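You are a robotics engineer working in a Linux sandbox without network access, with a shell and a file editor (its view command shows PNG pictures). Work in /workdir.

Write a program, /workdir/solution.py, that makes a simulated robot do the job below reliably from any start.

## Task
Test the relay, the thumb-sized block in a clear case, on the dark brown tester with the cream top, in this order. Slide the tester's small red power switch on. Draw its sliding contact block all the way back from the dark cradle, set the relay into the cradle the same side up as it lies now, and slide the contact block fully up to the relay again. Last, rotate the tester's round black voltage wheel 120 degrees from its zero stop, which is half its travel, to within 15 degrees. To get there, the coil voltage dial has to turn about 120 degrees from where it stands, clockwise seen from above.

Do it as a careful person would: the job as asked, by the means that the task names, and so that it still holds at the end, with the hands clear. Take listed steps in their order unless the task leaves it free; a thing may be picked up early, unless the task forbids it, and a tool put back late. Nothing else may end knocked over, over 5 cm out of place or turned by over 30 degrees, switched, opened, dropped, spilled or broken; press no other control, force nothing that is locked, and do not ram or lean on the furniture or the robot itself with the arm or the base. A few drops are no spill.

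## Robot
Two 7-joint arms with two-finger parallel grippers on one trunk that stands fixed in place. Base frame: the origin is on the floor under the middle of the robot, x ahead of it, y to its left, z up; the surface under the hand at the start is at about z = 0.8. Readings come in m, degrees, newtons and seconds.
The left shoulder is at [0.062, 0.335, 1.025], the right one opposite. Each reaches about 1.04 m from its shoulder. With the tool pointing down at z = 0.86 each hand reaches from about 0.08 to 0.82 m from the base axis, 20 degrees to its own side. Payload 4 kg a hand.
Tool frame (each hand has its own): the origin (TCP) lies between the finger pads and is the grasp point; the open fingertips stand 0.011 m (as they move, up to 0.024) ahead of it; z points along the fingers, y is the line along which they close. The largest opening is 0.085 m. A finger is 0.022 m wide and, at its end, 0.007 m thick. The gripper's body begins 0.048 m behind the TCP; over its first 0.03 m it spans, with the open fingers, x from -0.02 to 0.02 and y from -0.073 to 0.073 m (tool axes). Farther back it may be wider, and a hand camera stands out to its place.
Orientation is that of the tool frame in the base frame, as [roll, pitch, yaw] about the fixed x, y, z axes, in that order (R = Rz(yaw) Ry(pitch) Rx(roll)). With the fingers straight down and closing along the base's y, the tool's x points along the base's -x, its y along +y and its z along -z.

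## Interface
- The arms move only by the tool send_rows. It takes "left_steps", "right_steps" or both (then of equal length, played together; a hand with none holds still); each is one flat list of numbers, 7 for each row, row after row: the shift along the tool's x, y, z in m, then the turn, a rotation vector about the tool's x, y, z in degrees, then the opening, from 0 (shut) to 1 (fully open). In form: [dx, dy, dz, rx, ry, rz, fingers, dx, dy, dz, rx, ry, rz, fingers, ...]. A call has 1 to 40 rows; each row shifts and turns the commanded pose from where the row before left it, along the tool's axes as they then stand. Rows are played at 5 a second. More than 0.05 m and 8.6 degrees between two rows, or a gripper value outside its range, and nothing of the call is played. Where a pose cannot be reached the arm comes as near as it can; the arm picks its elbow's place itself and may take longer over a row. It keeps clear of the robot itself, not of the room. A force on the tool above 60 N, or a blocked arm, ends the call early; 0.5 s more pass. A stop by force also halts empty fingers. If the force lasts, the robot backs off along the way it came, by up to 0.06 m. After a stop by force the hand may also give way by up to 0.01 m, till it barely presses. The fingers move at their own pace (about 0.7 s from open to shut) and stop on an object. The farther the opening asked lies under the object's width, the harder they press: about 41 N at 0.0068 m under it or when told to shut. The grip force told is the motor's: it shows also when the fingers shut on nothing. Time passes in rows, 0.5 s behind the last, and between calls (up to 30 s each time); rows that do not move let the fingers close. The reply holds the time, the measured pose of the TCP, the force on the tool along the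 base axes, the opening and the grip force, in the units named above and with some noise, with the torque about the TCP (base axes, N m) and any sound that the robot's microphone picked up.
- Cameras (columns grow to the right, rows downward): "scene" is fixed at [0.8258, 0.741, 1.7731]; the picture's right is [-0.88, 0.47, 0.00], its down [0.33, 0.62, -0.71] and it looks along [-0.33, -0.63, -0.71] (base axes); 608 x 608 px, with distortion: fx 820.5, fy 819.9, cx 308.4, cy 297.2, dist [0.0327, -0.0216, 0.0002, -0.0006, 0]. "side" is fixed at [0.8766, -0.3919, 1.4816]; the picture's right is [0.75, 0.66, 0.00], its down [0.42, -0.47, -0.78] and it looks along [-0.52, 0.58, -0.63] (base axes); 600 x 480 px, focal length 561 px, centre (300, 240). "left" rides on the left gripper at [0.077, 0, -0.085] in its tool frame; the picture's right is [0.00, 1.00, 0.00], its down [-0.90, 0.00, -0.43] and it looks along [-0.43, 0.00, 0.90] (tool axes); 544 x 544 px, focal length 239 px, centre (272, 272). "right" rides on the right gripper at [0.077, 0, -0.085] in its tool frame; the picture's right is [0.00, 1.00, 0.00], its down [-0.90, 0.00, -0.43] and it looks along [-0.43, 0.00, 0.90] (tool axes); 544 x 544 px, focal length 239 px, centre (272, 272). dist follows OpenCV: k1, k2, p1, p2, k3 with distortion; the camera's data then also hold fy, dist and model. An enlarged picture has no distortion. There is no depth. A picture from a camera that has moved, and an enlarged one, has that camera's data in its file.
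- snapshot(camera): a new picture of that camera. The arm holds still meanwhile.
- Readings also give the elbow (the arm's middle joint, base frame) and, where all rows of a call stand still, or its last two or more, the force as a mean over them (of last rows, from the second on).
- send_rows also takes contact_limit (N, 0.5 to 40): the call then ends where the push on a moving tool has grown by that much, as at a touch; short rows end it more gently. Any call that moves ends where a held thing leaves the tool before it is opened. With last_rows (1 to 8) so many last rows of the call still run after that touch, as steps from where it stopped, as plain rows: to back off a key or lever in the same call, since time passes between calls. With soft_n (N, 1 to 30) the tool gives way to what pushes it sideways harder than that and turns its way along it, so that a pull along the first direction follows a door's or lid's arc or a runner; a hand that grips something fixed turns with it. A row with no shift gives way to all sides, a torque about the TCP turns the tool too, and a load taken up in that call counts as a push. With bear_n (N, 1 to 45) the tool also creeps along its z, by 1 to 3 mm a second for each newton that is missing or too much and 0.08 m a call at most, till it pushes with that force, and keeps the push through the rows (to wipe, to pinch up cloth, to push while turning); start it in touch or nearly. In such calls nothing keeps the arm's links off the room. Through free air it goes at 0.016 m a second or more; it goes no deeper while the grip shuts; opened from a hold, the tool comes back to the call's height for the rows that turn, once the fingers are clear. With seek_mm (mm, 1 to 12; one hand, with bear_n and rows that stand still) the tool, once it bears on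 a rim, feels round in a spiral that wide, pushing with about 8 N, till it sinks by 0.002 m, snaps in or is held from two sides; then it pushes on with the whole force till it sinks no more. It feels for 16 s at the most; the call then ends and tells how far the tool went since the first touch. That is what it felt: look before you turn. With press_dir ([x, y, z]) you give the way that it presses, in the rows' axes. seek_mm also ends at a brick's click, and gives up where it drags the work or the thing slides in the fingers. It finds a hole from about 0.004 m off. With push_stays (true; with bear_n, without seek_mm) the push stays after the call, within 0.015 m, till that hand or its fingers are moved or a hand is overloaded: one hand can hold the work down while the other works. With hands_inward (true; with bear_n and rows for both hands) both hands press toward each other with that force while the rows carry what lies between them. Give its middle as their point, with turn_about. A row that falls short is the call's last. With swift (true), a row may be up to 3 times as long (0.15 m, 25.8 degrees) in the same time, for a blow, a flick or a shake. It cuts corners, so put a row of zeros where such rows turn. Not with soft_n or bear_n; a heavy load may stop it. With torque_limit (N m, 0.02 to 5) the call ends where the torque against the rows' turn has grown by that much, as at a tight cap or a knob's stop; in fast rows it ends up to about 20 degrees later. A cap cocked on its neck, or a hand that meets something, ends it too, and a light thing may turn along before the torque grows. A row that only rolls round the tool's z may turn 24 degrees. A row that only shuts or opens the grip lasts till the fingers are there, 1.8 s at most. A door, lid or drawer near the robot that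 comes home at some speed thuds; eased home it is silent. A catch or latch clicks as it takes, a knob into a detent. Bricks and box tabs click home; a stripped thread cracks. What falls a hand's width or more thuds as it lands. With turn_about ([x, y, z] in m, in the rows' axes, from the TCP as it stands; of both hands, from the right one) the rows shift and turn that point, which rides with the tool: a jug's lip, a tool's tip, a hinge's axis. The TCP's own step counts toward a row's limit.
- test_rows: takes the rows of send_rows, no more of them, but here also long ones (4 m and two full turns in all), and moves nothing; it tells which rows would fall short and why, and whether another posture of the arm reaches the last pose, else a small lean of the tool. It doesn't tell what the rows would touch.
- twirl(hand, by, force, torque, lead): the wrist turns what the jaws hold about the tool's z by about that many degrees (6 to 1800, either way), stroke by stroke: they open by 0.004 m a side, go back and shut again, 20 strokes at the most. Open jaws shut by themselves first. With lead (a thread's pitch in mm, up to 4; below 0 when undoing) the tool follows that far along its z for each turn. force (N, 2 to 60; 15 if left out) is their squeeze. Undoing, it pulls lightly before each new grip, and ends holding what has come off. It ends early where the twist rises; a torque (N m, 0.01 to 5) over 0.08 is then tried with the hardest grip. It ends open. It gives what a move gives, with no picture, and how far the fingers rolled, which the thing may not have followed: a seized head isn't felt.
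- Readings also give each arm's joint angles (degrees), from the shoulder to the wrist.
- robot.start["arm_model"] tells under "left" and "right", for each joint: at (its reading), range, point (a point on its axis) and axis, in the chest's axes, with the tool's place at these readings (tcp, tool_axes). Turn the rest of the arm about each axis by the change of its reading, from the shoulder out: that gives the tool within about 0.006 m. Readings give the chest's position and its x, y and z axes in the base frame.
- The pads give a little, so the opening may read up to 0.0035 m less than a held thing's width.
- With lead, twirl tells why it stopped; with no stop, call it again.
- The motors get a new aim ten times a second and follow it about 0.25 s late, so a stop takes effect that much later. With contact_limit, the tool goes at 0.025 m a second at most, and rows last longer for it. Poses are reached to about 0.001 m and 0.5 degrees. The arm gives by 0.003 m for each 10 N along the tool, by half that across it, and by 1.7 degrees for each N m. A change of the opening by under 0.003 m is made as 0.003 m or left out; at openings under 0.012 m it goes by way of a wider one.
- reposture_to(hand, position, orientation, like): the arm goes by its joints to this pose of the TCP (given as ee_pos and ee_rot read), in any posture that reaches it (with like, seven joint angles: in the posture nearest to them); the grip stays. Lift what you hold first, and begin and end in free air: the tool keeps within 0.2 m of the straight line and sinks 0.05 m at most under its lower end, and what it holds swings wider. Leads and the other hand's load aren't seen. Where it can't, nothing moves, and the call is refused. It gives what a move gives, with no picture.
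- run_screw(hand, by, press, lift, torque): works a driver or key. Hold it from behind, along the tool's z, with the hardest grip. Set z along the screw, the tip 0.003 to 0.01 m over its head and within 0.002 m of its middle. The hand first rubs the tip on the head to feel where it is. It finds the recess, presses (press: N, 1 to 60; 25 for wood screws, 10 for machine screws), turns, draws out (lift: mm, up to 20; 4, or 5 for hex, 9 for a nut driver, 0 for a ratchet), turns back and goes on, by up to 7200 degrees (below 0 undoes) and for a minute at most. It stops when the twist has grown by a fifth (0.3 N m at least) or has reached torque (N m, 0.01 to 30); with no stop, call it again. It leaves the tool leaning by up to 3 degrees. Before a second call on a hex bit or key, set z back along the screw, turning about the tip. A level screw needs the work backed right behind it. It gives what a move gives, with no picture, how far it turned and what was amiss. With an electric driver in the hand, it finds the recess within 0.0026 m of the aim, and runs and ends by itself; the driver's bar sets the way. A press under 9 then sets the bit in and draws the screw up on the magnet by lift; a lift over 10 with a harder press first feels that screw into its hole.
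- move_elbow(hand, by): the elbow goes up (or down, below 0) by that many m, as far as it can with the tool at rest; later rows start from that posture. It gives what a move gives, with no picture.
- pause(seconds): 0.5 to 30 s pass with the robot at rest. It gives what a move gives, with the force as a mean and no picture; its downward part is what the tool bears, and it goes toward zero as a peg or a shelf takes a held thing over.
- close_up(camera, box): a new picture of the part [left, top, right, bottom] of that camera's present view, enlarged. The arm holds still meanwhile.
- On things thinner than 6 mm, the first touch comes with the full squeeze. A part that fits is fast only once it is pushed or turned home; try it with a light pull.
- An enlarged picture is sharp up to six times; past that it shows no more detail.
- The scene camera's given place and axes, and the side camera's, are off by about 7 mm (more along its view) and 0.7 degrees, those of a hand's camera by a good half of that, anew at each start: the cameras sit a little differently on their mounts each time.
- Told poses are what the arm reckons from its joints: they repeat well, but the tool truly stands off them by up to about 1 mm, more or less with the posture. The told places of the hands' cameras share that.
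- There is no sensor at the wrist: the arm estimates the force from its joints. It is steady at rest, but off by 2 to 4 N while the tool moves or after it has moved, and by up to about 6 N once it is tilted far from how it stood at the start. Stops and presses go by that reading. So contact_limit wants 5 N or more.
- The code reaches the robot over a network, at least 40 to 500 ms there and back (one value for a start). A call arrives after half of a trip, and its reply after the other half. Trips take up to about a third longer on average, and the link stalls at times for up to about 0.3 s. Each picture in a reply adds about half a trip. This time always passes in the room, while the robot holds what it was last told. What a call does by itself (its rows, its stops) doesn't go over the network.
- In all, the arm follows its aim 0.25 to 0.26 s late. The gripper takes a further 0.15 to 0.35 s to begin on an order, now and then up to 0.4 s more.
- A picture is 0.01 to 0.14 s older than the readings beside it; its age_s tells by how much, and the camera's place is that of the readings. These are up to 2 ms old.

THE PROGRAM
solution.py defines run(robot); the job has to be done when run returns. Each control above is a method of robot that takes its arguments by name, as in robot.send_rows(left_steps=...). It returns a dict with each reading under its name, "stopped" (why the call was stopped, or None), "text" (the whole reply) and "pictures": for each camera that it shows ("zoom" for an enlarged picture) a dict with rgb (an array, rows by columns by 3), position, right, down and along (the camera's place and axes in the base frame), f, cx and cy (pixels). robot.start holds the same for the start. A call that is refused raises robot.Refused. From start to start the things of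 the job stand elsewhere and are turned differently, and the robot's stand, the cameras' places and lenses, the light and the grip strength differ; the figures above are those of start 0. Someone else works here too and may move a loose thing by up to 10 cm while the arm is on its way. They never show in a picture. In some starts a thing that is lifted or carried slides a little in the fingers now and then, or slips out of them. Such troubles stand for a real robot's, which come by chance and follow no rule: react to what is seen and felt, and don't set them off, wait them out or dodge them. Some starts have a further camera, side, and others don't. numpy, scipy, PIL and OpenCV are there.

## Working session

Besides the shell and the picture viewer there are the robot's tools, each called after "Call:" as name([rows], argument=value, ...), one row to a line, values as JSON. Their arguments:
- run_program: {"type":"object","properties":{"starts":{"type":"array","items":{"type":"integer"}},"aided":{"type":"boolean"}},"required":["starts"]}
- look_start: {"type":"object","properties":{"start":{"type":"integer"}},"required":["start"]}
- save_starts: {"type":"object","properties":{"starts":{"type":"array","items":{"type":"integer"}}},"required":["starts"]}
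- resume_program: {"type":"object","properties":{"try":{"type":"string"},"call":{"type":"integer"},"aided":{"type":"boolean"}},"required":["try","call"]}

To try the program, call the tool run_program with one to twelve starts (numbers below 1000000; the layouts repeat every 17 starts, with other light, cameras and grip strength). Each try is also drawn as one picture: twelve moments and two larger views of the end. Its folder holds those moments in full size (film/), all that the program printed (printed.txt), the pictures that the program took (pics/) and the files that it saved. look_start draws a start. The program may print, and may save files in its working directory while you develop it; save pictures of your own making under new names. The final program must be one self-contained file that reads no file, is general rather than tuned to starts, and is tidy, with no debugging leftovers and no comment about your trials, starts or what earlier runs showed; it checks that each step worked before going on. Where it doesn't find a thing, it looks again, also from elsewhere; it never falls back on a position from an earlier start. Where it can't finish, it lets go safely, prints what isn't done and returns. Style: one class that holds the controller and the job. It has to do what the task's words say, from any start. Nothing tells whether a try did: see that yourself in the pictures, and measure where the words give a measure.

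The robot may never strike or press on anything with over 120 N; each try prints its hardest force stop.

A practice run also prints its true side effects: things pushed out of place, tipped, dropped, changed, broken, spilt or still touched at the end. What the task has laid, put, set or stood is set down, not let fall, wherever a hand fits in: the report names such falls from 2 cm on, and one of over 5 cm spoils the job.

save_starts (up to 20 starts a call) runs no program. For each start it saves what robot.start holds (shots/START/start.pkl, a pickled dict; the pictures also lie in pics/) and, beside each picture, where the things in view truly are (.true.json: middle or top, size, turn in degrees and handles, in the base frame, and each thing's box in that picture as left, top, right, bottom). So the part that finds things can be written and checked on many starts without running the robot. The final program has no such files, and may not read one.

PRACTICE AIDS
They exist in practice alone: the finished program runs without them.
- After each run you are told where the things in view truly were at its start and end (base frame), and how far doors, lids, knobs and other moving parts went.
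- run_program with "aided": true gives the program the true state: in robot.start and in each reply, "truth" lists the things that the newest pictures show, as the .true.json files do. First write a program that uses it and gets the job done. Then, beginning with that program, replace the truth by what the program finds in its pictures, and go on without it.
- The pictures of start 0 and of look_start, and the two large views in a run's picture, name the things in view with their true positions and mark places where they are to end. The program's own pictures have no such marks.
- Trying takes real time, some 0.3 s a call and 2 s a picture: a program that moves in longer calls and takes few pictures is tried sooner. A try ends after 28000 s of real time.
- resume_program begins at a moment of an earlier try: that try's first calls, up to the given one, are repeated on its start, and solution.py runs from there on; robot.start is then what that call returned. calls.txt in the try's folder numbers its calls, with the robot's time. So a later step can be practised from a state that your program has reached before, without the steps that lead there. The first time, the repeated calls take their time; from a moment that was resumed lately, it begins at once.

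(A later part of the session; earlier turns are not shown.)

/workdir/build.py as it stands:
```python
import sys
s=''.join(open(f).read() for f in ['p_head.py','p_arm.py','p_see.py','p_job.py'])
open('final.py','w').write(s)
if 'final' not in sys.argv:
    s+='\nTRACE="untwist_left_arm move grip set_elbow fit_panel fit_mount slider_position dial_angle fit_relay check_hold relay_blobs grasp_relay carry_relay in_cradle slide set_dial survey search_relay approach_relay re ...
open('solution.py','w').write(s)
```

View /workdir/v/s.png

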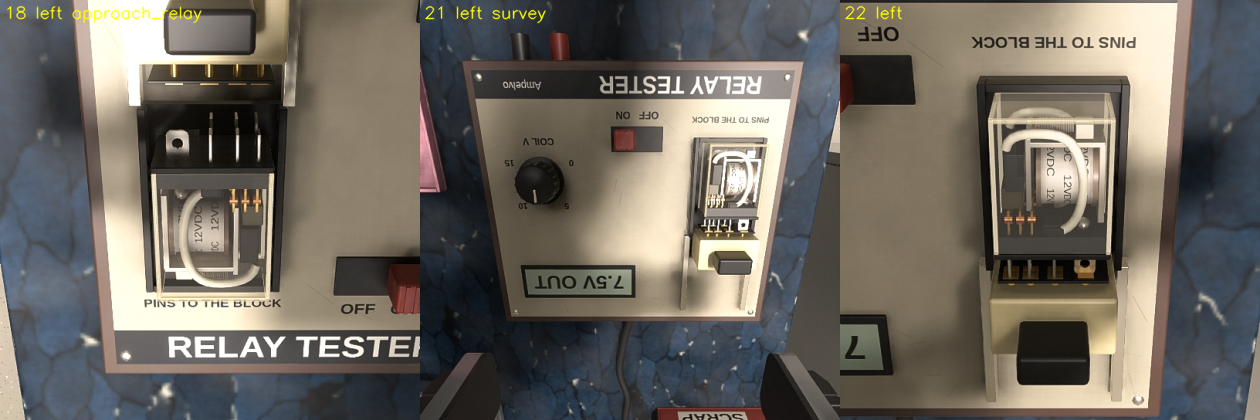

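```bash
cd /workdir && python3 build.py final && wc -l final.py && cat final.py | sed -n 1,420p
```

```text
867 final.py
"""Test the relay: power on, block back, relay into the cradle, block up, dial to half travel.

The left hand does the job. Its camera is calibrated on the tester's panel, every part is
measured in that camera's pictures, and each step is checked before the next begins.

Frames: the tester's has its origin in the middle of the panel, z up and x along the way
the contact block is drawn back. The relay's has its origin under its middle, z up and x
toward the pins. Lengths are in m and angles in degrees, unless a comment says otherwise.
"""
from collections import namedtuple

import cv2
import numpy as np
from numpy.linalg import inv, norm
from scipy.optimize import least_squares
from scipy.spatial.transform import Rotation

MM = 0.001
UP = np.array([0.0, 0.0, 1.0])

# The bench, and the middle of the part of it that the arms can reach.
BENCH_Z = 0.8
BENCH_MIDDLE = np.array([0.48, 0.0, BENCH_Z])

# The tester. Boxes are (x0, x1, y0, y1, z0, z1) in its frame.
PANEL_HEIGHT = 38 * MM
BODY = np.array([-70, 70, -80, 80]) * MM
CREAM = np.array([-54, 66, -76, 76]) * MM
DISPLAY = np.array([32, 52.3, -65, 1]) * MM
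CRADLE = np.array([-35, 13, 32.5, 63.5, 3, 6]) * MM
SEAT = np.array([-11.5, 48, 3]) * MM
DIAL_TOP, DIAL_WIDTH = np.array([-16, -48, 16]) * MM, 20 * MM
DIAL_ZERO, DIAL_GOAL = 120.0, 120.0

# A slider: its knob's box at rest, its way and travel, and the colour mix that shows the knob.
Slider = namedtuple("Slider", "name box way travel colour")
SWITCH = Slider("power switch", np.array([-40.5, -31.5, 2.8, 12.8, 1, 12]) * MM,
                np.array([0, -1, 0]), 12 * MM, (1, -1, 0))
BLOCK = Slider("contact block", np.array([33, 41, 40, 56, 24, 38.5]) * MM,
               np.array([-1, 0, 0]), 19.5 * MM, (-0.3, -0.4, -0.3))

# Around the tester: free bench in front of the cradle, far and near, and the desk lamp's shade.
GATE, BRINK = np.array([[-150, 48, -38], [-110, 48, -38]]) * MM
LAMP = np.array([-163, -214, 0]) * MM
LOW_ELBOW_Z = 1.15

# The relay, and in mm the bright lines of its upper side: rim, wire, yoke, contacts and pins.
RELAY_LENGTH, RELAY_WIDTH, RELAY_HEIGHT = 40 * MM, 26.4 * MM, 21 * MM
RELAY_GRIP = np.array([-3.5, 0, 6]) * MM
RELAY_LINES = [
    [(12.5, -12.5, 20.4), (-19.5, -12.5, 20.4), (-19.5, 12.5, 20.4), (12.5, 12.5, 20.4)],
    [(8, 2.8, 19), (5, 5.2, 19), (0, 6.7, 19), (-4, 6.9, 19), (-9, 6.2, 19), (-13, 4.3, 19),
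     (-15.3, 1, 19), (-15.8, -3, 19), (-14.8, -7.5, 19), (-12, -10.3, 19)],
    [(6, 11, 17.5), (-12.7, 11, 17.5), (-12.7, -5.3, 17.5), (3, -5.3, 17.5)],
    *[[(3, y, 19), (8.5, y, 19)] for y in (-10, -7.4, -4.7)],
    *[[(14.5, y, 18), (20, y, 18)] for y in (-10.2, -5.6, 0.2)]]

# The relay's underside shows the same lines, mirrored.
MIRRORED = np.diag([1.0, -1.0, 1.0, 1.0])

# How well those lines must match: for a likely relay, under glare too, and for a sure one.
LIKELY, SURE = 0.38, 0.55

# The hands. At yaw 0 the fingers point down and close along the base's y.
FULL_OPENING = 85 * MM
TIP_AHEAD = 23.6 * MM
TOOL_DOWN = np.diag([-1.0, 1.0, -1.0, 1.0])
LEAST_YAW = -60.0
LEFT_READY = np.array([0.4, 0.28, 1.1])
USUAL_JOINTS = [0.0, 10.0, -10.0, 85.0, 0.0, 85.0, 110.0]
RIGHT_PARKED = np.array([0.3, -0.42, 1.1])


def frame(position=(0, 0, 0), yaw=0.0, pitch=0.0, roll=0.0):
    """A 4 x 4 pose; with arrays for arguments, a stack of them."""
    angles = np.stack(np.broadcast_arrays(roll, pitch, yaw), -1)
    pose = np.zeros(angles.shape[:-1] + (4, 4))
    pose[..., :3, :3] = Rotation.from_euler("xyz", angles, degrees=True).as_matrix()
    pose[..., :3, 3] = position
    pose[..., 3, 3] = 1
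    return pose


def nudge(values):
    """A small pose from x, y, z in mm and yaw, pitch, roll; with a table, a stack of them."""
    return frame(values[..., :3] * MM, *values.T[3:6])


def carry(pose, points):
    return np.asarray(points) @ pose[:3, :3].T + pose[:3, 3]


def heading(pose):
    """The yaw of a pose, read from its y axis so that a pitch doesn't change it."""
    return np.degrees(np.arctan2(-pose[0, 1], pose[1, 1]))


def turn_of(pose):
    return np.degrees(Rotation.from_matrix(pose[:3, :3]).as_rotvec())


def wrap(angle, low=-180.0, period=360.0):
    return (angle - low) % period + low


def corners(box):
    return np.array([(x, y, z) for x in box[:2] for y in box[2:4] for z in box[4:]])


def within(box, x, y, margin=0.0):
    return (x > box[0] - margin) & (x < box[1] + margin) & (y > box[2] - margin) & (y < box[3] + margin)


def along_lines(lines, spacing):
    """Evenly spread points on polylines, and the direction of the line at each."""
    points, tangents = [], []
    for line in lines:
        for a, b in zip(np.array(line[:-1], float), np.array(line[1:], float)):
            length = norm(b - a)
            count = max(1, round(length / spacing))
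            points += [a + (b - a) * (i + 0.5) / count for i in range(count)]
            tangents += [(b - a) / length] * count
    return np.array(points), np.array(tangents)


class RelayTest:
    """The controller and the job."""

    class Failed(Exception):
        """A step can't be finished."""

    def __init__(self, robot):
        self.robot = robot
        self.reading = robot.start
        hands = ("left", "right")
        self.aim = {hand: self.tool(hand) for hand in hands}
        self.opening = {hand: FULL_OPENING for hand in hands}
        self.mount = {hand: inv(self.tool(hand)) @ self.told_pose(robot.start["pictures"][hand])
                      for hand in hands}
        self.cameras = [name for name in ("scene", "side", "left", "right") if name in robot.start["pictures"]]
        self.tester = None
        self.lamp = None
        self.relay = None
        self.held = None
        self.view = None

    # ------------------------------------------------------------------ moving the arms

    def tool(self, hand="left"):
        roll, pitch, yaw = self.reading[hand + "_ee_rot"]
        return frame(self.reading[hand + "_ee_pos"], yaw, pitch, roll)

    @property
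    def place(self):
        return self.aim["left"][:3, 3].copy()

    @property
    def yaw(self):
        return wrap(heading(self.aim["left"]), LEAST_YAW)

    def nearest_yaw(self, yaw):
        """Of the two yaws that give the fingers the same line, the handier one."""
        return wrap(yaw, np.clip(self.yaw - 90, -15, 50), 180)

    def move(self, position, yaw=None, tilt=0.0, hand="left", step=0.03, rest=2, **limits):
        """Move the TCP in a straight line, fingers down. False if the move was stopped."""
        start = self.aim[hand]
        now = wrap(heading(start), LEAST_YAW)
        turn = 0.0 if yaw is None else yaw - now
        lean = turn_of(inv(start) @ frame(yaw=now) @ TOOL_DOWN @ frame(pitch=tilt))
        shift = position - start[:3, 3]
        count = int(max(norm(shift) / step, (abs(turn) + norm(lean)) / 8)) + 1
        rows, pose = [], start
        for share in np.minimum(np.arange(1, count + rest + 1) / count, 1):
            before, pose = pose, frame(yaw=turn * share) @ start
            pose[:3, :3] = pose[:3, :3] @ Rotation.from_rotvec(np.radians(lean * share)).as_matrix()
            pose[:3, 3] = start[:3, 3] + shift * share
            row = inv(before) @ pose
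            rows.append([*row[:3, 3], *turn_of(row), self.opening[hand] / FULL_OPENING])
        for first in range(0, len(rows), 40):
            steps = np.ravel(rows[first:first + 40]).tolist()
            self.reading = self.robot.send_rows(**{hand + "_steps": steps}, **limits)
            if self.reading["stopped"]:
                self.aim[hand] = self.tool(hand)
                return False
        miss = inv(pose) @ self.tool(hand)
        if norm(miss[:3, 3]) > 6 * MM or norm(turn_of(miss)) > 4:
            self.aim[hand] = self.tool(hand)
            raise self.Failed(f"the {hand} hand doesn't reach {np.round(position, 3)}")
        # Rows are relative: lean the aim on the reading, so that no offset builds up.
        trust = 1.0 if norm(miss[:3, 3]) > 1.5 * MM else 0.3
        roll, pitch, yaw = turn_of(miss)
        self.aim[hand] = pose @ nudge(trust * np.array([*miss[:3, 3] / MM, yaw, pitch, roll]))
        return True

    def go(self, position, yaw=None, **options):
        """A move through free air, which nothing should stop."""
        if not self.move(position, yaw, **options):
            raise self.Failed("the arm was stopped: " + self.reading["stopped"])

    def rise_to(self, height):
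        if self.place[2] < height - MM:
            self.move(np.array([*self.place[:2], height]), step=0.015, rest=0)

    def descend(self, position, force=8):
        """Go down gently to a place. False if something is met more than 2 mm above it."""
        return self.move(position, step=4 * MM, contact_limit=force) or self.place[2] < position[2] + 2 * MM

    def grip(self, opening):
        """Set the left hand's fingers and return the width they come to."""
        self.opening["left"] = opening
        self.reading = self.robot.send_rows(left_steps=([0.0] * 6 + [opening / FULL_OPENING]) * 4)
        return self.reading["left_width"]

    def set_elbow(self, height):
        change = height - self.reading["left_elbow"][2]
        if abs(change) > 0.02:
            self.reading = self.robot.move_elbow(hand="left", by=float(np.clip(change, -0.3, 0.3)))

    def travel(self, position, yaw):
        """Move low over the bench, with the elbow ducked near the lamp. False if stopped."""
        start, first_yaw = self.place, self.yaw
        count = int(max(norm(position - start) / 0.06, abs(yaw - first_yaw) / 24)) + 1
        stages = [(start + (position - start) * share, first_yaw + (yaw - first_yaw) * share)
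                  for share in np.arange(1, count + 1) / count]
        near = [norm((stage - self.lamp)[:2]) < 0.22 for stage, _ in stages]
        if not any(near):
            return self.move(position, yaw)
        for (stage, stage_yaw), duck in zip(stages, near):
            if duck and self.reading["left_elbow"][2] > LOW_ELBOW_Z + 0.025:
                self.set_elbow(LOW_ELBOW_Z)
            if not self.move(stage, stage_yaw):
                return False
        return True

    def untwist_left_arm(self):
        """Bring the left arm out of a mirrored posture, whose joint limits lie in the way."""
        if np.abs(np.subtract(self.reading["left_joint angles"], USUAL_JOINTS)).max() > 90:
            self.reading = self.robot.reposture_to(hand="left", position=LEFT_READY.tolist(),
                                                   orientation=[180.0, 0.0, -135.0], like=USUAL_JOINTS)
            self.aim["left"] = self.tool()

    def park_right_arm(self):
        """Take the right arm away from the lamp and out of the left arm's way."""
        start = self.aim["right"][:3, 3]
        away = (start - self.lamp) * (1, 1, 0)
        clear = start + 0.03 * away / norm(away)
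        self.go(clear, hand="right", step=0.015, rest=0)
        self.go(np.array([clear[0], min(clear[1], self.lamp[1] - 0.18), clear[2]]), hand="right", rest=0)
        self.go(RIGHT_PARKED, hand="right")

    # ------------------------------------------------------------------ pictures

    @staticmethod
    def told_pose(raw):
        pose = frame(raw["position"])
        axes = np.column_stack([raw["right"], raw["down"], raw["along"]])
        pose[:3, :3] = Rotation.from_matrix(axes).as_matrix()
        return pose

    def picture(self, camera, raw):
        """A picture with its camera's pose; a hand's camera is placed by its calibrated mount."""
        if camera in self.mount:
            return dict(raw, pose=self.tool(camera) @ self.mount[camera])
        return dict(raw, pose=self.told_pose(raw))

    def snapshot(self, camera):
        return self.picture(camera, self.robot.snapshot(camera=camera)["pictures"][camera])

    def close_up(self, camera, centre, radius):
        """An enlarged picture of the ball around a point, or of the part of the view nearest to it."""
        whole = self.picture(camera, self.robot.start["pictures"][camera])
        size = np.array(whole["rgb"].shape[1::-1])
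        side = int(np.clip(2 * radius * self.pixels_per_m(whole, centre), 60, size.min()))
        left, top = (int(v) for v in np.clip(self.project(whole, centre) - side / 2, 0, size - side))
        reply = self.robot.close_up(camera=camera, box=[left, top, left + side, top + side])
        return self.picture(camera, reply["pictures"]["zoom"])

    @staticmethod
    def project(pic, points):
        """The (column, row) of base-frame points; those behind the camera land far outside."""
        local = (np.asarray(points) - pic["pose"][:3, 3]) @ pic["pose"][:3, :3]
        flat = local[..., :2] / np.maximum(local[..., 2:], 1e-4)
        if pic.get("dist") is not None:
            r2 = np.minimum((flat ** 2).sum(-1, keepdims=True), 1.0)
            flat = flat * (1 + pic["dist"][0] * r2 + pic["dist"][1] * r2 ** 2)
        return flat * (pic["f"], pic.get("fy", pic["f"])) + (pic["cx"] - 0.5, pic["cy"] - 0.5)

    @staticmethod
    def pixels_per_m(pic, point):
        return pic["f"] / max((point - pic["pose"][:3, 3]) @ pic["pose"][:3, 2], 0.05)

    @staticmethod
    def sample(image, pixels):
        """Image values at a table of (column, row) pairs; NaN outside the image."""
        pixels = np.clip(pixels, -1e4, 1e4).astype(np.float32)
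        return cv2.remap(image, pixels, None, cv2.INTER_LINEAR, borderValue=np.nan)

    def channel(self, pic, colour, point, blur):
        """A mix of the log colours, which shadows only offset, blurred by a length at a point."""
        image = np.log(pic["rgb"].astype(np.float32) + 10) @ np.float32(colour)
        return cv2.GaussianBlur(image, (0, 0), max(0.5, blur * self.pixels_per_m(pic, point)))

    def plan_view(self, pic, colour, centre, radius, step):
        """The level plane through centre as seen from above, and the place of each cell."""
        ticks = np.arange(-round(radius / step), round(radius / step) + 1) * step
        x, y = np.meshgrid(ticks, ticks)
        places = np.stack([x, y, 0 * x], -1) + centre
        image = self.channel(pic, colour, centre, step / 3)
        return self.sample(image, self.project(pic, places)), places

    # ------------------------------------------------------------------ seeing the tester

    @staticmethod
    def local_contrast(image, sigma):
        seen = np.isfinite(image).astype(np.float32)
        image = np.nan_to_num(image)
        mean = cv2.GaussianBlur(image, (0, 0), sigma) / (cv2.GaussianBlur(seen, (0, 0), sigma) + 1e-3)
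        return np.tanh((image - mean) / 0.4) * seen

    def panel_pattern(self, step):
        """The light and dark of the tester's top, with x to the right and y downward."""
        x, y = np.meshgrid(*[np.arange(-round(r / step), round(r / step) + 1) * step
                             for r in BODY[[1, 3]] + 2 * MM])
        light = within(CREAM, x, y) & ~within(CRADLE[:4] - (0, 8 * MM, 0, 0), x, y, 2 * MM)
        light &= ~within(DISPLAY, x, y) | within(DISPLAY, x, y, -2 * MM)
        light &= ~within(SWITCH.box[:4] - (0, 0, SWITCH.travel, 0), x, y, 1.5 * MM)
        light &= np.hypot(x - DIAL_TOP[0], y - DIAL_TOP[1]) > 0.6 * DIAL_WIDTH
        pattern = cv2.GaussianBlur(light.astype(np.float32), (0, 0), 0.8)
        pattern = self.local_contrast(pattern, 15 * MM / step)
        return (pattern - pattern.mean()) / norm(pattern - pattern.mean())

    def panel_guesses(self, pic, count=3):
        """Rough poses at which the picture looks most like the tester's top, best first."""
        step, centre = 3 * MM, BENCH_MIDDLE + PANEL_HEIGHT * UP
        plan, places = self.plan_view(pic, (0.4, 0.6, 0), centre, 0.5, step)
        plan = self.local_contrast(plan, 15 * MM / step)
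        pattern = self.panel_pattern(step)
        middle = len(plan) // 2
        peaks = []
        for yaw in range(0, 360, 3):
            turned = cv2.warpAffine(plan, cv2.getRotationMatrix2D((middle, middle), yaw, 1), plan.shape)
            energy = cv2.boxFilter(turned ** 2, -1, pattern.shape[::-1], normalize=False)
            match = cv2.filter2D(turned, -1, pattern, borderType=cv2.BORDER_CONSTANT)
            match /= np.sqrt(energy + 0.05 * pattern.size)
            row, column = np.unravel_index(match.argmax(), match.shape)
            peaks.append((match[row, column], frame(centre, yaw) @ frame(places[row, column] - centre)))
        guesses = []
        for _, pose in sorted(peaks, key=lambda peak: -peak[0]):
            if all(abs(wrap(heading(pose) - heading(other))) > 20 for other in guesses):
                guesses.append(pose)
        return guesses[:count]

    @staticmethod
    def panel_edges():
        """Points on the rim of the cream face, with normals toward the cream."""
        x0, x1, y0, y1 = CREAM
        rim = [(x0, y0, 0), (x1, y0, 0), (x1, y1, 0), (x0, y1, 0), (x0, y0, 0)]
        points, tangents = along_lines([rim], 4 * MM)
        return points, np.cross(UP, tangents)

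    def trace_edges(self, pic, tester, reach):
        """The camera's ray to the best dark-to-cream step near each edge point; NaN for none."""
        points, normals = self.panel_edges()
        offsets = np.linspace(-reach, reach, 61)
        places = carry(tester, points[:, None] + normals[:, None] * offsets[:, None])
        green = cv2.GaussianBlur(pic["rgb"][..., 1].astype(np.float32), (0, 0), 0.8)
        profile = self.sample(green, self.project(pic, places))
        at = np.nan_to_num(np.gradient(cv2.blur(profile, (7, 1)) ** 2.2, axis=1)).argmax(1)
        clear = (at > 3) & (at < 57) & (profile[:, -1] > 1.1 * profile[:, 0])
        rays = carry(inv(pic["pose"]), places[np.arange(len(points)), at])
        return np.where(clear[:, None], rays, np.nan)

    def edge_misfit(self, rays, camera, tester):
        """How far, in mm, each ray meets the panel from its edge; NaN where there is no ray."""
        points, normals = self.panel_edges()
        view = inv(tester) @ camera
        rays = rays @ view[:3, :3].T
        hits = view[:3, 3] - rays * (view[2, 3] / rays[:, 2:])
        return ((hits - points) * normals).sum(1) / MM

    def fit_panel(self, pic, tester, level=True):
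        """Fit the panel's edges: the tester's pose, the edge rays, and the share that fits.

        A level fit only slides and turns the tester on the bench; the other frees all six axes.
        """
        free = np.eye(6)[[0, 1, 3]] if level else np.eye(6)
        for reach in (7, 4, 2.5, 2):
            rays = self.trace_edges(pic, tester, reach * MM)
            fit = least_squares(
                lambda v: np.nan_to_num(self.edge_misfit(rays, pic["pose"], tester @ nudge(v @ free))),
                np.zeros(len(free)), loss="cauchy", f_scale=reach / 7, max_nfev=30)
            tester = tester @ nudge(fit.x @ free)
        fits = np.abs(self.edge_misfit(rays, pic["pose"], tester)) < 0.6
        return tester, np.where(fits[:, None], rays, np.nan), fits.mean()

    def slider_position(self, pic, tester, slider):
        """How far a knob has slid: where its outline stands out most. None if it doesn't."""
        middle = carry(tester, corners(slider.box).mean(0))
        image = self.channel(pic, slider.colour, middle, 0.3 * MM)
        margin = 0.8 * MM * self.pixels_per_m(pic, middle)
        shifts = np.arange(-3 * MM, slider.travel + 3 * MM, 0.1 * MM)
        contrast = []
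        for shift in shifts:
            outline = self.project(pic, carry(tester, corners(slider.box) + slider.way * shift))
            hull = cv2.convexHull(np.clip(outline, -2e3, 2e3).astype(np.float32))[:, 0]
            if len(hull) < 4:
                return None
            points, tangents = along_lines([np.vstack([hull, hull[:1]])], margin / 2)
            inward = tangents[:, ::-1] * (-margin, margin)
            inside, outside = self.sample(image, np.stack([points + inward, points - inward]))
            contrast.append(np.nan_to_num(np.tanh((inside - outside) / 0.6)).mean())
        contrast = np.array(contrast)
        if contrast.max() < 0.25:
            return None
        return shifts[contrast >= 0.95 * contrast.max()].mean()

    def dial_angle(self, pic, tester):
        """How far the dial's white pointer has turned clockwise from zero. None if unseen."""
        centre, step = carry(tester, DIAL_TOP), 0.2 * MM
```

```bash
cd /workdir && cat final.py | sed -n '421,$p' | head -c 29000
```

```text
        plan, places = self.plan_view(pic, (0.3, 0.4, 0.3), centre, 12 * MM, step)
        plan = cv2.GaussianBlur(np.nan_to_num(plan), (0, 0), 1)
        ridge = cv2.morphologyEx(plan, cv2.MORPH_TOPHAT, cv2.getStructuringElement(cv2.MORPH_ELLIPSE, (15, 15)))
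        ridge *= norm(places - centre, axis=-1) < 0.42 * DIAL_WIDTH
        _, labels = cv2.connectedComponents(np.uint8(ridge > 0.55 * ridge.max()))
        pointer = (places - centre)[labels == labels.flat[ridge.argmax()]][:, :2]
        if ridge.max() < 0.3 or len(pointer) < 30:
            return None
        spread, axes = np.linalg.eigh(np.cov(pointer.T))
        outward = pointer.mean(0) @ axes[:, 1]
        if spread[1] < 5 * spread[0] or abs(outward) < 2 * MM:
            return None
        x, y = axes[:, 1] * outward
        return wrap(DIAL_ZERO + heading(tester) - np.degrees(np.arctan2(y, x)), -60)

    # ------------------------------------------------------------------ seeing the relay

    def relay_blobs(self, pic, centre, radius, count=3):
        """Places where a pale, relay-sized patch stands out from the blue bench, best first."""
        step = 2 * MM
        plan, places = self.plan_view(pic, (1.2, 0, -1), centre + 0.6 * RELAY_HEIGHT * UP, radius, step)
        seen = np.isfinite(plan)
        if not seen.any():
            return []
        bench = np.percentile(plan[seen], 10)
        pale = np.where(seen, np.clip((plan - bench) / 0.5, 0.3, 1), 0.3)
        inner = cv2.GaussianBlur(pale, (0, 0), 6 * MM / step)
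        angles = np.linspace(0, 2 * np.pi, 12, endpoint=False)
        ring = np.sort([np.roll(inner, (round(20 * np.sin(a)), round(20 * np.cos(a))), (0, 1))
                        for a in angles], 0)
        contrast = inner - ring[[6, 8, 10]].mean(0)
        peaks = (contrast == cv2.dilate(contrast, np.ones((21, 21)))) & (contrast > 0.1)
        return list(places[peaks][np.argsort(-contrast[peaks])][:count] - 0.6 * RELAY_HEIGHT * UP)

    def relay_matcher(self, pic, point, blur):
        """A function that tells for a stack of poses how well the relay's lines show there (up to 1)."""
        points, tangents = along_lines(RELAY_LINES, 6 * blur)
        model = np.vstack([points, points + tangents]).T * MM
        image = self.channel(pic, (0.6, 0.4, 0), point, blur * MM)
        margin = (1.0 + 1.4 * blur) * MM * self.pixels_per_m(pic, point)

        def match(poses):
            placed = (poses[:, :3, :3] @ model + poses[:, :3, 3:]).transpose(0, 2, 1)
            on, ahead = np.split(self.project(pic, placed), 2, axis=1)
            across = (ahead - on)[..., ::-1] * (1, -1)
            across *= margin / (norm(across, axis=-1, keepdims=True) + 1e-6)
            line = self.sample(image, on)
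            sides = [np.tanh((line - self.sample(image, on + s * across)) / 0.35) for s in (1, -1)]
            return np.nan_to_num(sides[0] + sides[1]).mean(1) / 2

        return match

    def fit_relay(self, pic, guess, spans):
        """The match and pose of the relay that fit best near a guess.

        spans gives the reach of the coarse search along x, y, z (mm) and in yaw, pitch and roll.
        The fine search then goes along every axis whose span isn't zero.
        """
        steps = np.array([1.25, 1.25, 1.25, 5.0, 5.0, 5.0])
        coarse, fine = (self.relay_matcher(pic, guess[:3, 3], blur) for blur in (0.7, 0.3))
        pivot = frame((0, 0, 0.9 * RELAY_HEIGHT))

        def grid(counts):
            ticks = [np.arange(-count, count + 1) for count in counts]
            return np.stack(np.meshgrid(*ticks), -1).reshape(-1, 6) * steps

        def moved(pose, by):
            return pose @ pivot @ nudge(by) @ inv(pivot)

        trials, neighbours = grid(spans // steps), grid(np.sign(spans))
        match = np.concatenate([coarse(moved(guess, part))
                                for part in np.array_split(trials, len(trials) // 2000 + 1)])
        fits = []
        for _ in range(6):
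            best = trials[match.argmax()]
            match[(np.abs(trials - best) < 2.5 * steps).all(1)] = -1
            pose = moved(guess, best)
            for shrink in (0.8, 0.8, 0.5, 0.5, 0.5, 0.25, 0.25, 0.25, 0.12, 0.12):
                poses = moved(pose, shrink * neighbours)
                scores = fine(poses)
                pose = poses[scores.argmax()]
            fits.append((scores.max(), pose))
        return max(fits, key=lambda fit: fit[0])

    # ------------------------------------------------------------------ keeping track of the tester

    def spot_tester(self):
        """Find the tester roughly, in any camera: its panel's pattern with the red switch in place."""
        for camera in self.cameras:
            for guess in self.panel_guesses(self.snapshot(camera)):
                pic = self.close_up(camera, guess[:3, 3], 0.12)
                tester, _, share = self.fit_panel(pic, guess)
                if share > 0.25 and self.slider_position(pic, tester, SWITCH) is not None:
                    self.tester = tester
                    return True
        return False

    def find_tester(self):
        """Look for the tester, from further places on the arm's own side if need be."""
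        lookouts = [(0.3, 0.35, 1.1), (0.5, 0.3, 1.05), (0.5, 0.16, 1.02)]
        while not self.spot_tester():
            if not lookouts:
                raise self.Failed("the tester isn't to be seen")
            self.go(np.array(lookouts.pop(0)), 0.0)

    def look_at_panel(self, yaw, tilt=0.0):
        """Take the hand over the panel and a picture of all of it."""
        middle = self.tester[:3, 3]
        self.rise_to(middle[2] + 0.075)
        self.opening["left"] = FULL_OPENING
        self.go(carry(frame(middle, yaw), (0.03 + tilt * MM, 0, 0.115)), yaw, tilt=tilt, rest=3)
        return self.close_up("left", middle, 0.115)

    def calibrate(self):
        """Fit the hand camera's mount and the tester's pose together, from views all round."""
        for _ in range(3):
            first = wrap(heading(self.tester), -15, 180)
            views = []
            for turn, tilt in ((0, 0), (0, -20), (90, 0), (180, 0)):
                pic = self.look_at_panel(wrap(first + turn, -15, 270), tilt)
                guess = min(self.panel_guesses(pic), key=lambda pose: norm(pose - self.tester))
                _, rays, share = self.fit_panel(pic, guess, level=False)
                if share > 0.5:
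                    views.append((self.tool(), rays))
                    self.tester = self.fit_panel(pic, guess)[0]
            if len(views) >= 3 and self.fit_mount(views):
                return
            self.find_tester()
        raise self.Failed("the hand camera's views of the tester don't agree")

    def fit_mount(self, views):
        """Take over the mount and tester's pose that fit the views, if they fit them well."""
        doubt = np.array([5, 5, 8, 0.6, 0.6, 0.6, 50, 50, 1.5, 10])

        def poses(values):
            return self.mount["left"] @ nudge(values[:6]), self.tester @ nudge(values[6:])

        def misfit(values):
            mount, tester = poses(values)
            return np.concatenate([self.edge_misfit(rays, tool @ mount, tester) for tool, rays in views])

        fit = least_squares(lambda v: np.append(0.5 * np.nan_to_num(misfit(v)), v / doubt), np.zeros(10))
        if np.sqrt(np.nanmean(misfit(fit.x) ** 2)) > 0.8:
            return False
        self.mount["left"], self.tester = poses(fit.x)
        return True

    def survey(self, yaw=None):
        """Look at the panel afresh and update the tester's pose, which a push can shift."""
        yaw = self.nearest_yaw(heading(self.tester) + 90) if yaw is None else yaw
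        for _ in range(3):
            self.view = self.look_at_panel(yaw)
            tester, _, share = self.fit_panel(self.view, self.tester)
            if share > 0.7:
                self.tester = tester
                return
            self.find_tester()
        raise self.Failed("the tester's panel isn't to be seen clearly")

    def read(self, reader, *arguments):
        """Read a control in the last view of the panel, or else from other sides."""
        for turn in (90, 180, 0, None):
            value = reader(self.view, self.tester, *arguments)
            if value is not None:
                return value
            if turn is not None:
                self.survey(wrap(heading(self.tester) + turn, -15, 270))
        raise self.Failed("a control of the tester isn't to be seen")

    # ------------------------------------------------------------------ working the controls

    def reach_around(self, tips, yaw, opening):
        """Lower the open fingers around a knob, their tips to a point of the tester's frame."""
        goal = carry(self.tester, tips) + TIP_AHEAD * UP
        self.opening["left"] = opening
        self.go(np.array([*goal[:2], self.tester[2, 3] + 0.075]), yaw)
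        self.go(goal + 18 * MM * UP, rest=3)
        return self.descend(goal)

    def slide(self, slider, goal):
        """Push a knob to one end of its travel, between loose fingers, till a picture shows it there."""
        gap = 4 * MM
        tips = corners(slider.box).mean(0)
        tips[2] = slider.box[5] - 7.5 * MM
        thickness = np.ptp(corners(slider.box) @ slider.way)
        position = self.read(self.slider_position, slider)
        way = slider.way * (1 if goal > 0 else -1)
        for overtravel in (2 * MM, 3 * MM, 4 * MM):
            yaw = self.nearest_yaw(heading(self.tester) + 90 * abs(way[0]))
            if self.reach_around(tips + slider.way * position, yaw, thickness + 2 * gap):
                end = carry(self.tester, tips + slider.way * goal) + TIP_AHEAD * UP
                self.move(end + self.tester[:3, :3] @ way * (gap + overtravel), step=2.5 * MM)
                self.move(end, step=2.5 * MM, rest=1)
            self.survey(yaw)
            position = self.read(self.slider_position, slider)
            if abs(position - goal) < 1.2 * MM:
                return
        raise self.Failed(f"the {slider.name} stands {abs(position - goal) / MM:.1f} mm from its end")

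    def set_dial(self):
        """Turn the dial by what its pointer lacks, till a picture shows it at the goal."""
        angle = self.read(self.dial_angle)
        for _ in range(4):
            turn = np.clip(DIAL_GOAL - angle, -150, 150)
            yaw = np.clip(self.yaw, max(turn, 0), 200 + min(turn, 0))
            if self.reach_around(DIAL_TOP - 10 * MM * UP, yaw, DIAL_WIDTH + 14 * MM):
                if abs(self.grip(DIAL_WIDTH - 4 * MM) - DIAL_WIDTH) < 3.5 * MM:
                    self.move(self.place, self.yaw - turn)
                self.grip(DIAL_WIDTH + 14 * MM)
            self.survey(self.yaw)
            angle = self.read(self.dial_angle)
            if abs(angle - DIAL_GOAL) < 5:
                return
        raise self.Failed(f"the dial stands at {angle:.0f} degrees")

    # ------------------------------------------------------------------ finding the relay

    def over_tester(self, point, margin=0.0):
        return within(BODY, *carry(inv(self.tester), point)[:2], margin)

    def ground(self, point):
        """The place under a point where a relay would rest: at the cradle's height or on the bench."""
        return np.array([*point[:2], self.tester[2, 3] + (SEAT[2] if self.over_tester(point) else -PANEL_HEIGHT)])

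    def look_for_relay(self, camera, guess, spans):
        """The match and pose of the relay in a close picture of where it is guessed to be."""
        pic = self.close_up(camera, carry(guess, RELAY_HEIGHT / 2 * UP), (30 + spans[0]) * MM)
        return self.fit_relay(pic, guess, spans)

    def relay_near(self, guess):
        """The pose of the relay where it lies about as guessed, by the hand's camera, or None."""
        guess = frame(self.ground(guess[:3, 3]))
        aslant = int(self.over_tester(guess[:3, 3]))
        pic = self.close_up("left", carry(guess, RELAY_HEIGHT / 2 * UP), 0.05)
        match, pose = self.fit_relay(pic, guess, (22, 22, aslant, 180, aslant, aslant))
        underside, _ = self.fit_relay(pic, guess @ MIRRORED, (22, 22, 0, 180, 0, 0))
        if underside > max(match, SURE):
            raise self.Failed("the relay has turned over")
        return pose if match > LIKELY else None

    def relay_on_tester(self):
        """The pose of the relay in or around the cradle, where it may lie aslant, or None."""
        guess = self.tester @ frame(SEAT - (20 * MM, 0, 0))
        match, pose = self.look_for_relay("left", guess, (45, 30, 1, 180, 1, 1))
        return pose if match > SURE else None

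    def relay_on_bench(self, cameras, centre, radius):
        """The pose of the relay on the bench around a point, or None."""
        centre = np.array([*centre[:2], self.tester[2, 3] - PANEL_HEIGHT])
        best, found = LIKELY, None
        for camera in cameras:
            for spot in self.relay_blobs(self.snapshot(camera), centre, radius):
                match, pose = self.look_for_relay(camera, frame(spot), (18, 18, 0, 180, 0, 0))
                if match > SURE:
                    return pose
                if match > best:
                    best, found = match, pose
        return found

    def search_relay(self):
        """Look for the relay on the tester and all over the bench, with the hand in several places."""
        for yaw in (self.yaw, 180.0, 120.0, 60.0, 0.0):
            self.back_to_tester()
            self.survey(yaw)
            pose = self.relay_on_tester()
            if pose is None:
                pose = self.relay_on_bench(self.cameras, BENCH_MIDDLE, 0.4)
            if pose is not None:
                return pose
        raise self.Failed("the relay isn't to be seen")

    def back_to_tester(self):
        """Bring the empty hand out from under the lamp, to where it can rise."""
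        if not self.over_tester(self.place, 0.05):
            self.rise_to(self.tester[2, 3] + 0.022)
            self.travel(carry(self.tester, GATE) + 0.06 * UP, self.yaw)
        self.rise_to(self.tester[2, 3] + 0.075)
        self.set_elbow(1.4)

    def hover(self, position, yaw):
        """Bring the open hand over a place on the bench or the tester."""
        self.opening["left"] = FULL_OPENING
        if self.over_tester(position, 0.05):
            self.back_to_tester()
            self.go(np.array([*position[:2], self.tester[2, 3] + 0.075]), yaw)
            return
        if self.over_tester(self.place, 0.05):
            gate = carry(self.tester, GATE)
            self.rise_to(self.tester[2, 3] + 0.075)
            self.go(np.array([*gate[:2], self.place[2]]), yaw, rest=0)
            self.go(gate + 0.06 * UP, rest=0)
        above = self.ground(position) + 0.06 * UP
        self.rise_to(above[2])
        if not self.travel(above, yaw):
            raise self.Failed("the arm met something on its way to the relay")

    def approach_relay(self):
        """Follow the relay with the hand till the hand's camera shows it right under the fingers."""
        for _ in range(8):
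            if self.relay is None:
                self.relay = self.search_relay()
            self.hover(carry(self.relay, RELAY_GRIP), self.nearest_yaw(heading(self.relay)))
            self.relay = self.relay_near(self.relay)
            if self.relay is None and not self.over_tester(self.place):
                self.relay = self.relay_on_bench(["left"], self.place, 0.2)
            if self.relay is not None:
                offset = norm((carry(self.relay, RELAY_GRIP) - self.place)[:2])
                if offset < 8 * MM and abs(wrap(heading(self.relay) - self.yaw, -90, 180)) < 8:
                    return
        raise self.Failed("the hand doesn't get over the relay")

    # ------------------------------------------------------------------ moving the relay

    def holding(self):
        """Whether the fingers stand as wide as the relay, which may sit a little askew."""
        return -4 * MM < self.reading["left_width"] - RELAY_WIDTH < 5 * MM

    def note_hold(self, relay):
        """Keep the relay's pose in the hand, given that the fingers centre and square it."""
        held = inv(self.tool() @ TOOL_DOWN) @ relay
        yaw, pitch = 180 * round(heading(held) / 180), -np.degrees(np.arcsin(held[2, 0]))
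        self.held = TOOL_DOWN @ frame(held[:3, 3] * (1, 0, 1), yaw, pitch)

    def grasp_relay(self):
        """Take the relay by the sides of its case. False if the fingers don't get it."""
        goal = self.ground(carry(self.relay, RELAY_GRIP)) + (RELAY_GRIP[2] + TIP_AHEAD) * UP
        self.opening["left"] = RELAY_WIDTH + 18 * MM
        self.go(goal + 24 * MM * UP, self.yaw + wrap(heading(self.relay) - self.yaw, -90, 180), rest=4)
        if not self.descend(goal):
            return False
        self.grip(RELAY_WIDTH - 8 * MM)
        self.note_hold(self.relay)
        return self.holding()

    def check_hold(self):
        """Measure how the relay sits in the fingers now. False if it is gone or has slid far."""
        if not self.holding():
            return False
        guess = frame(-7 * MM * UP) @ self.tool() @ self.held
        match, pose = self.look_for_relay("left", guess, (16, 2.5, 14, 0, 30, 0))
        if match < LIKELY:
            return False
        self.note_hold(pose)
        x, _, z = carry(inv(self.held), TIP_AHEAD * UP) - RELAY_GRIP
        return abs(x) < 9 * MM and z < 8 * MM and abs(pose[2, 0]) < np.sin(np.radians(20))

    def tool_for(self, spot, yaw):
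        """The place of the TCP that, at a yaw, has the held relay's lowest edge level with a spot."""
        relay = frame(yaw=yaw) @ TOOL_DOWN @ self.held
        return spot - relay[:3, 3] + abs(relay[2, 0]) * RELAY_LENGTH / 2 * UP

    def carry_relay(self):
        """Carry the relay low to just over the cradle, pins to the block, or as far as it holds."""
        yaw = wrap(self.yaw + heading(self.tester) - heading(self.tool() @ self.held), -20)
        if not self.over_tester(self.place):
            lifted = carry(inv(self.tester), (self.tool() @ self.held)[:3, 3]) + 20 * MM * UP
            for spot in (lifted, np.minimum(lifted, (GATE[0], np.inf, np.inf)), GATE + 20 * MM * UP):
                if not self.travel(self.tool_for(carry(self.tester, spot), self.yaw), self.yaw):
                    return
            self.set_elbow(1.4)
            brink = self.tool_for(carry(self.tester, BRINK + 20 * MM * UP), yaw)
            if not (self.holding() and self.move(brink, yaw) and self.check_hold()):
                return
        over = carry(self.tester, SEAT + 7 * MM * UP)
        self.rise_to(self.tool_for(over, yaw)[2])
        for _ in range(2):
            if not (self.check_hold() and self.move(self.tool_for(over, yaw), yaw, rest=3)):
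                return

    def release(self):
        """Open the fingers; if they hold the relay, lower it first till it touches."""
        if self.held is not None:
            if self.holding():
                spot = self.ground((self.tool() @ self.held)[:3, 3]) - 5 * MM * UP
                self.move(self.tool_for(spot, self.yaw), step=1.5 * MM, contact_limit=6)
            self.relay, self.held = self.tool() @ self.held, None
        self.grip(max(self.opening["left"], RELAY_WIDTH + 10 * MM))

    def in_cradle(self, relay):
        """Whether a pose of the relay is flat inside the cradle's walls, pins to the block."""
        offset = inv(self.tester @ frame(SEAT)) @ relay
        x, y, _ = offset[:3, 3]
        return -4.5 * MM < x < 8 * MM and abs(y) < 3 * MM and (np.abs(turn_of(offset)) < (6, 8, 8)).all()

    def seat_relay(self):
        """Take the relay from wherever it lies to the cradle, till a picture shows it there."""
        for _ in range(9):
            self.approach_relay()
            if self.over_tester(self.place):
                self.survey(self.yaw)
                if self.in_cradle(self.relay):
                    return
            if self.grasp_relay():
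                self.carry_relay()
            self.release()
        raise self.Failed("the relay doesn't come to lie in the cradle")

    # ------------------------------------------------------------------ the job

    def prepare(self):
        self.find_tester()
        self.lamp = carry(self.tester, LAMP)
        self.park_right_arm()
        self.untwist_left_arm()
        self.calibrate()
        self.survey(self.yaw)

    def check_all(self):
        """Make sure in the last view that the earlier steps still hold."""
        for slider in (SWITCH, BLOCK):
            if abs(self.read(self.slider_position, slider) - slider.travel) > 2 * MM:
                raise self.Failed(f"the {slider.name} hasn't stayed at its end")
        self.hover(carry(self.relay, RELAY_GRIP), self.nearest_yaw(heading(self.relay)))
        relay = self.relay_near(self.relay)
        if relay is None or not self.in_cradle(relay):
            raise self.Failed("the relay hasn't stayed in the cradle")

    def withdraw(self):
        """Let go of whatever the fingers hold and take the hand clear."""
        try:
            if self.lamp is not None:
                self.release()
                self.back_to_tester()
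                self.rise_to(self.tester[2, 3] + 0.15)
        except (self.Failed, self.robot.Refused) as trouble:
            print("The hand couldn't be taken clear:", trouble)

    def run(self):
        steps = [("finding the tester", self.prepare),
                 ("switching it on", lambda: self.slide(SWITCH, SWITCH.travel)),
                 ("drawing the block back", lambda: self.slide(BLOCK, 0.0)),
                 ("setting the relay into the cradle", self.seat_relay),
                 ("sliding the block up", lambda: self.slide(BLOCK, BLOCK.travel)),
                 ("turning the dial", self.set_dial),
                 ("the last check", self.check_all)]
        try:
            while steps:
                steps[0][1]()
                steps.pop(0)
            print("The relay is in the tester, the power is on and the dial is set.")
        except (self.Failed, self.robot.Refused) as trouble:
            print(f"Stopped: {trouble}. Not done: {', '.join(name for name, _ in steps)}.")
        self.withdraw()


def run(robot):
    RelayTest(robot).run()
```

```bash
cd /workdir && awk 'length>105{print FILENAME": "FNR": "length": "$0}' p_head.py p_arm.py p_see.py p_job.py; python3 -m pyflakes final.py 2>&1 | head; cat build.py; cat p_dev.py; cat e5.py
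```

```text
p_head.py: 140: 111:         self.cameras = [name for name in ("scene", "side", "left", "right") if name in robot.start["pictures"]]
p_arm.py: 61: 108:         return self.move(position, step=4 * MM, contact_limit=force) or self.place[2] < position[2] + 2 * MM
p_see.py: 172: 112:         ridge = cv2.morphologyEx(plan, cv2.MORPH_TOPHAT, cv2.getStructuringElement(cv2.MORPH_ELLIPSE, (15, 15)))
p_job.py: 139: 114:         return np.array([*point[:2], self.tester[2, 3] + (SEAT[2] if self.over_tester(point) else -PANEL_HEIGHT)])
python3.13: No module named pyflakes
import sys
s=''.join(open(f).read() for f in ['p_head.py','p_arm.py','p_see.py','p_job.py'])
open('final.py','w').write(s)
if 'final' not in sys.argv:
    s+='\nTRACE="untwist_left_arm move grip set_elbow fit_panel fit_mount slider_position dial_angle fit_relay check_hold relay_blobs grasp_relay carry_relay in_cradle slide set_dial survey search_relay approach_relay release".split()\n'+open('p_dev.py').read()
open('solution.py','w').write(s)


import pickle, time, functools
np.set_printoptions(precision=4, suppress=True, linewidth=220)
class Dev(RelayTest):
    log = []
    truth = {}
    def note(self, rep):
        t = rep.get("truth")
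        if t is not None:
            if isinstance(t, dict): t = t.get("things", t)
            self.truth = {x["name"]: x for x in t}
    def picture(self, camera, raw):
        p = RelayTest.picture(self, camera, raw)
        if raw is not self.robot.start["pictures"][camera]:
            q = dict(p); q["rgb"] = cv2.imencode(".png", p["rgb"])[1]; p["n"] = len(self.log)
            self.log.append(dict(cam=camera, pic=q, truth=self.truth, tool=self.tool(), tester=self.tester, held=self.held, relay=self.relay, mount=self.mount["left"], width=self.reading["left_width"], where=list(STACK)))
        return p
STACK = []
OUT = open('trace.txt', 'w')
def show(v):
    if isinstance(v, np.ndarray) and v.shape == (4, 4):
        return "[%.1f %.1f %.1f y%.1f p%.1f]" % (*v[:3, 3] * 1000, heading(v), -np.degrees(np.arcsin(v[2, 0])))
    if isinstance(v, np.ndarray): return str(v) if v.size < 8 else "."
    if isinstance(v, dict): return "pic%s" % v.get("n")
    if isinstance(v, Slider): return v.name
    if isinstance(v, (tuple, list)): return "(" + ", ".join(show(x) for x in v) + ")"
    if isinstance(v, float): return "%.4g" % v
    return str(v)
def traced(name):
    f = getattr(RelayTest, name)
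    @functools.wraps(f)
    def g(self, *a, **k):
        STACK.append(name); t = time.process_time()
        try: r = f(self, *a, **k)
        finally: STACK.pop()
        l = self.reading; x = ""
        if name in ("move", "grip", "set_elbow", "untwist_left_arm"):
            h = k.get("hand", "left")
            x = " | t%.0f %s F%s w%.4f g%.0f el%s q%s %s" % (l["clock"], show(self.tool(h)), l[h + "_contact_force"], l[h + "_width"], l[h + "_gripper_force"], np.round(l[h + "_elbow"], 2), np.round(l[h + "_joint angles"]).astype(int), (l["stopped"] or "")[:200])
        if name in ("fit_relay", "slider_position", "dial_angle") and self.truth:
            T = self.truth; c = T.get("clear relay", {})
            x = " | TRUE " + str((c.get("centre"), c.get("yaw", -90) + 90, c.get("tilt")) if name == "fit_relay" else T.get("coil voltage dial" if name == "dial_angle" else "contact block" if a[2] is BLOCK else "relay tester power switch", {}).get("now"))
        if name == "fit_mount":
            x = " | " + show(self.tester) + " mount " + str(self.mount["left"][:3, 3] * 1000); a = ()
        if name == "check_hold": x = " | held " + show(inv(TOOL_DOWN) @ self.held)
        print(" " * len(STACK) + name, show(a), {i: show(j) for i, j in k.items()} or "", "->", show(r), x, "cpu%.1f" % (time.process_time() - t) if name.startswith("fit") else "", file=OUT, flush=True)
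        return r
    setattr(Dev, name, g)
for _n in TRACE:
    traced(_n)
class Spy:
    def __init__(self, robot): self._r = robot; self.dev = None
    def __getattr__(self, n):
        v = getattr(self._r, n)
        if n in ("snapshot", "close_up"):
            def f(**k):
                rep = v(**k); self.dev.note(rep); return rep
            return f
        return v
def run(robot):
    spy = Spy(robot); d = spy.dev = Dev(spy)
    try: d.run()
    finally: pickle.dump(d.log, open("log.pkl", "wb"))


class Dev2(Dev):
    def drop_at(self, x, y, z=10, turn=0):
        self.approach_relay(); self.grasp_relay(); self.carry_relay()
        if not self.holding(): print("lost"); self.release(); return
        yaw = self.yaw + turn
        self.move(self.tool_for(carry(self.tester, np.array([x, y, z]) * MM), yaw), yaw, rest=3)
        self.relay, self.held = self.tool() @ self.held, None
        self.grip(.04)
    def seat_relay(self):
        RelayTest.seat_relay(self)
        rs = np.random.RandomState(int(abs(self.robot.start["left_ee_pos"][0]) * 1e4))
        faults = [(-11, 54), (-11, 42), (-22, 48), (-11, 52), (-55, 44, 10, -30), (2, 48)]
        for f in [faults[i] for i in rs.permutation(len(faults))[:4]] + [(rs.choice([-90, -100]), 48)]:
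            print("FAULT", f, file=OUT)
            self.drop_at(*f); self.snapshot("side" if "side" in self.cameras else "scene")
            c = self.truth.get("clear relay", {}); n = len(self.log)
            print(f, "lies", np.round(carry(inv(self.tester), c.get("centre", [0, 0, 0])) * 1000), "tilt", c.get("tilt"), end=" ")
            RelayTest.seat_relay(self)
            c = self.truth.get("clear relay", {})
            print("->", np.round(carry(inv(self.tester), c.get("centre", [0, 0, 0])) * 1000), c.get("tilt"), "pics", len(self.log) - n)
def run(robot):
    spy = Spy(robot); d = spy.dev = Dev2(spy)
    try: d.run()
    finally: pickle.dump(d.log, open("log.pkl", "wb"))
```

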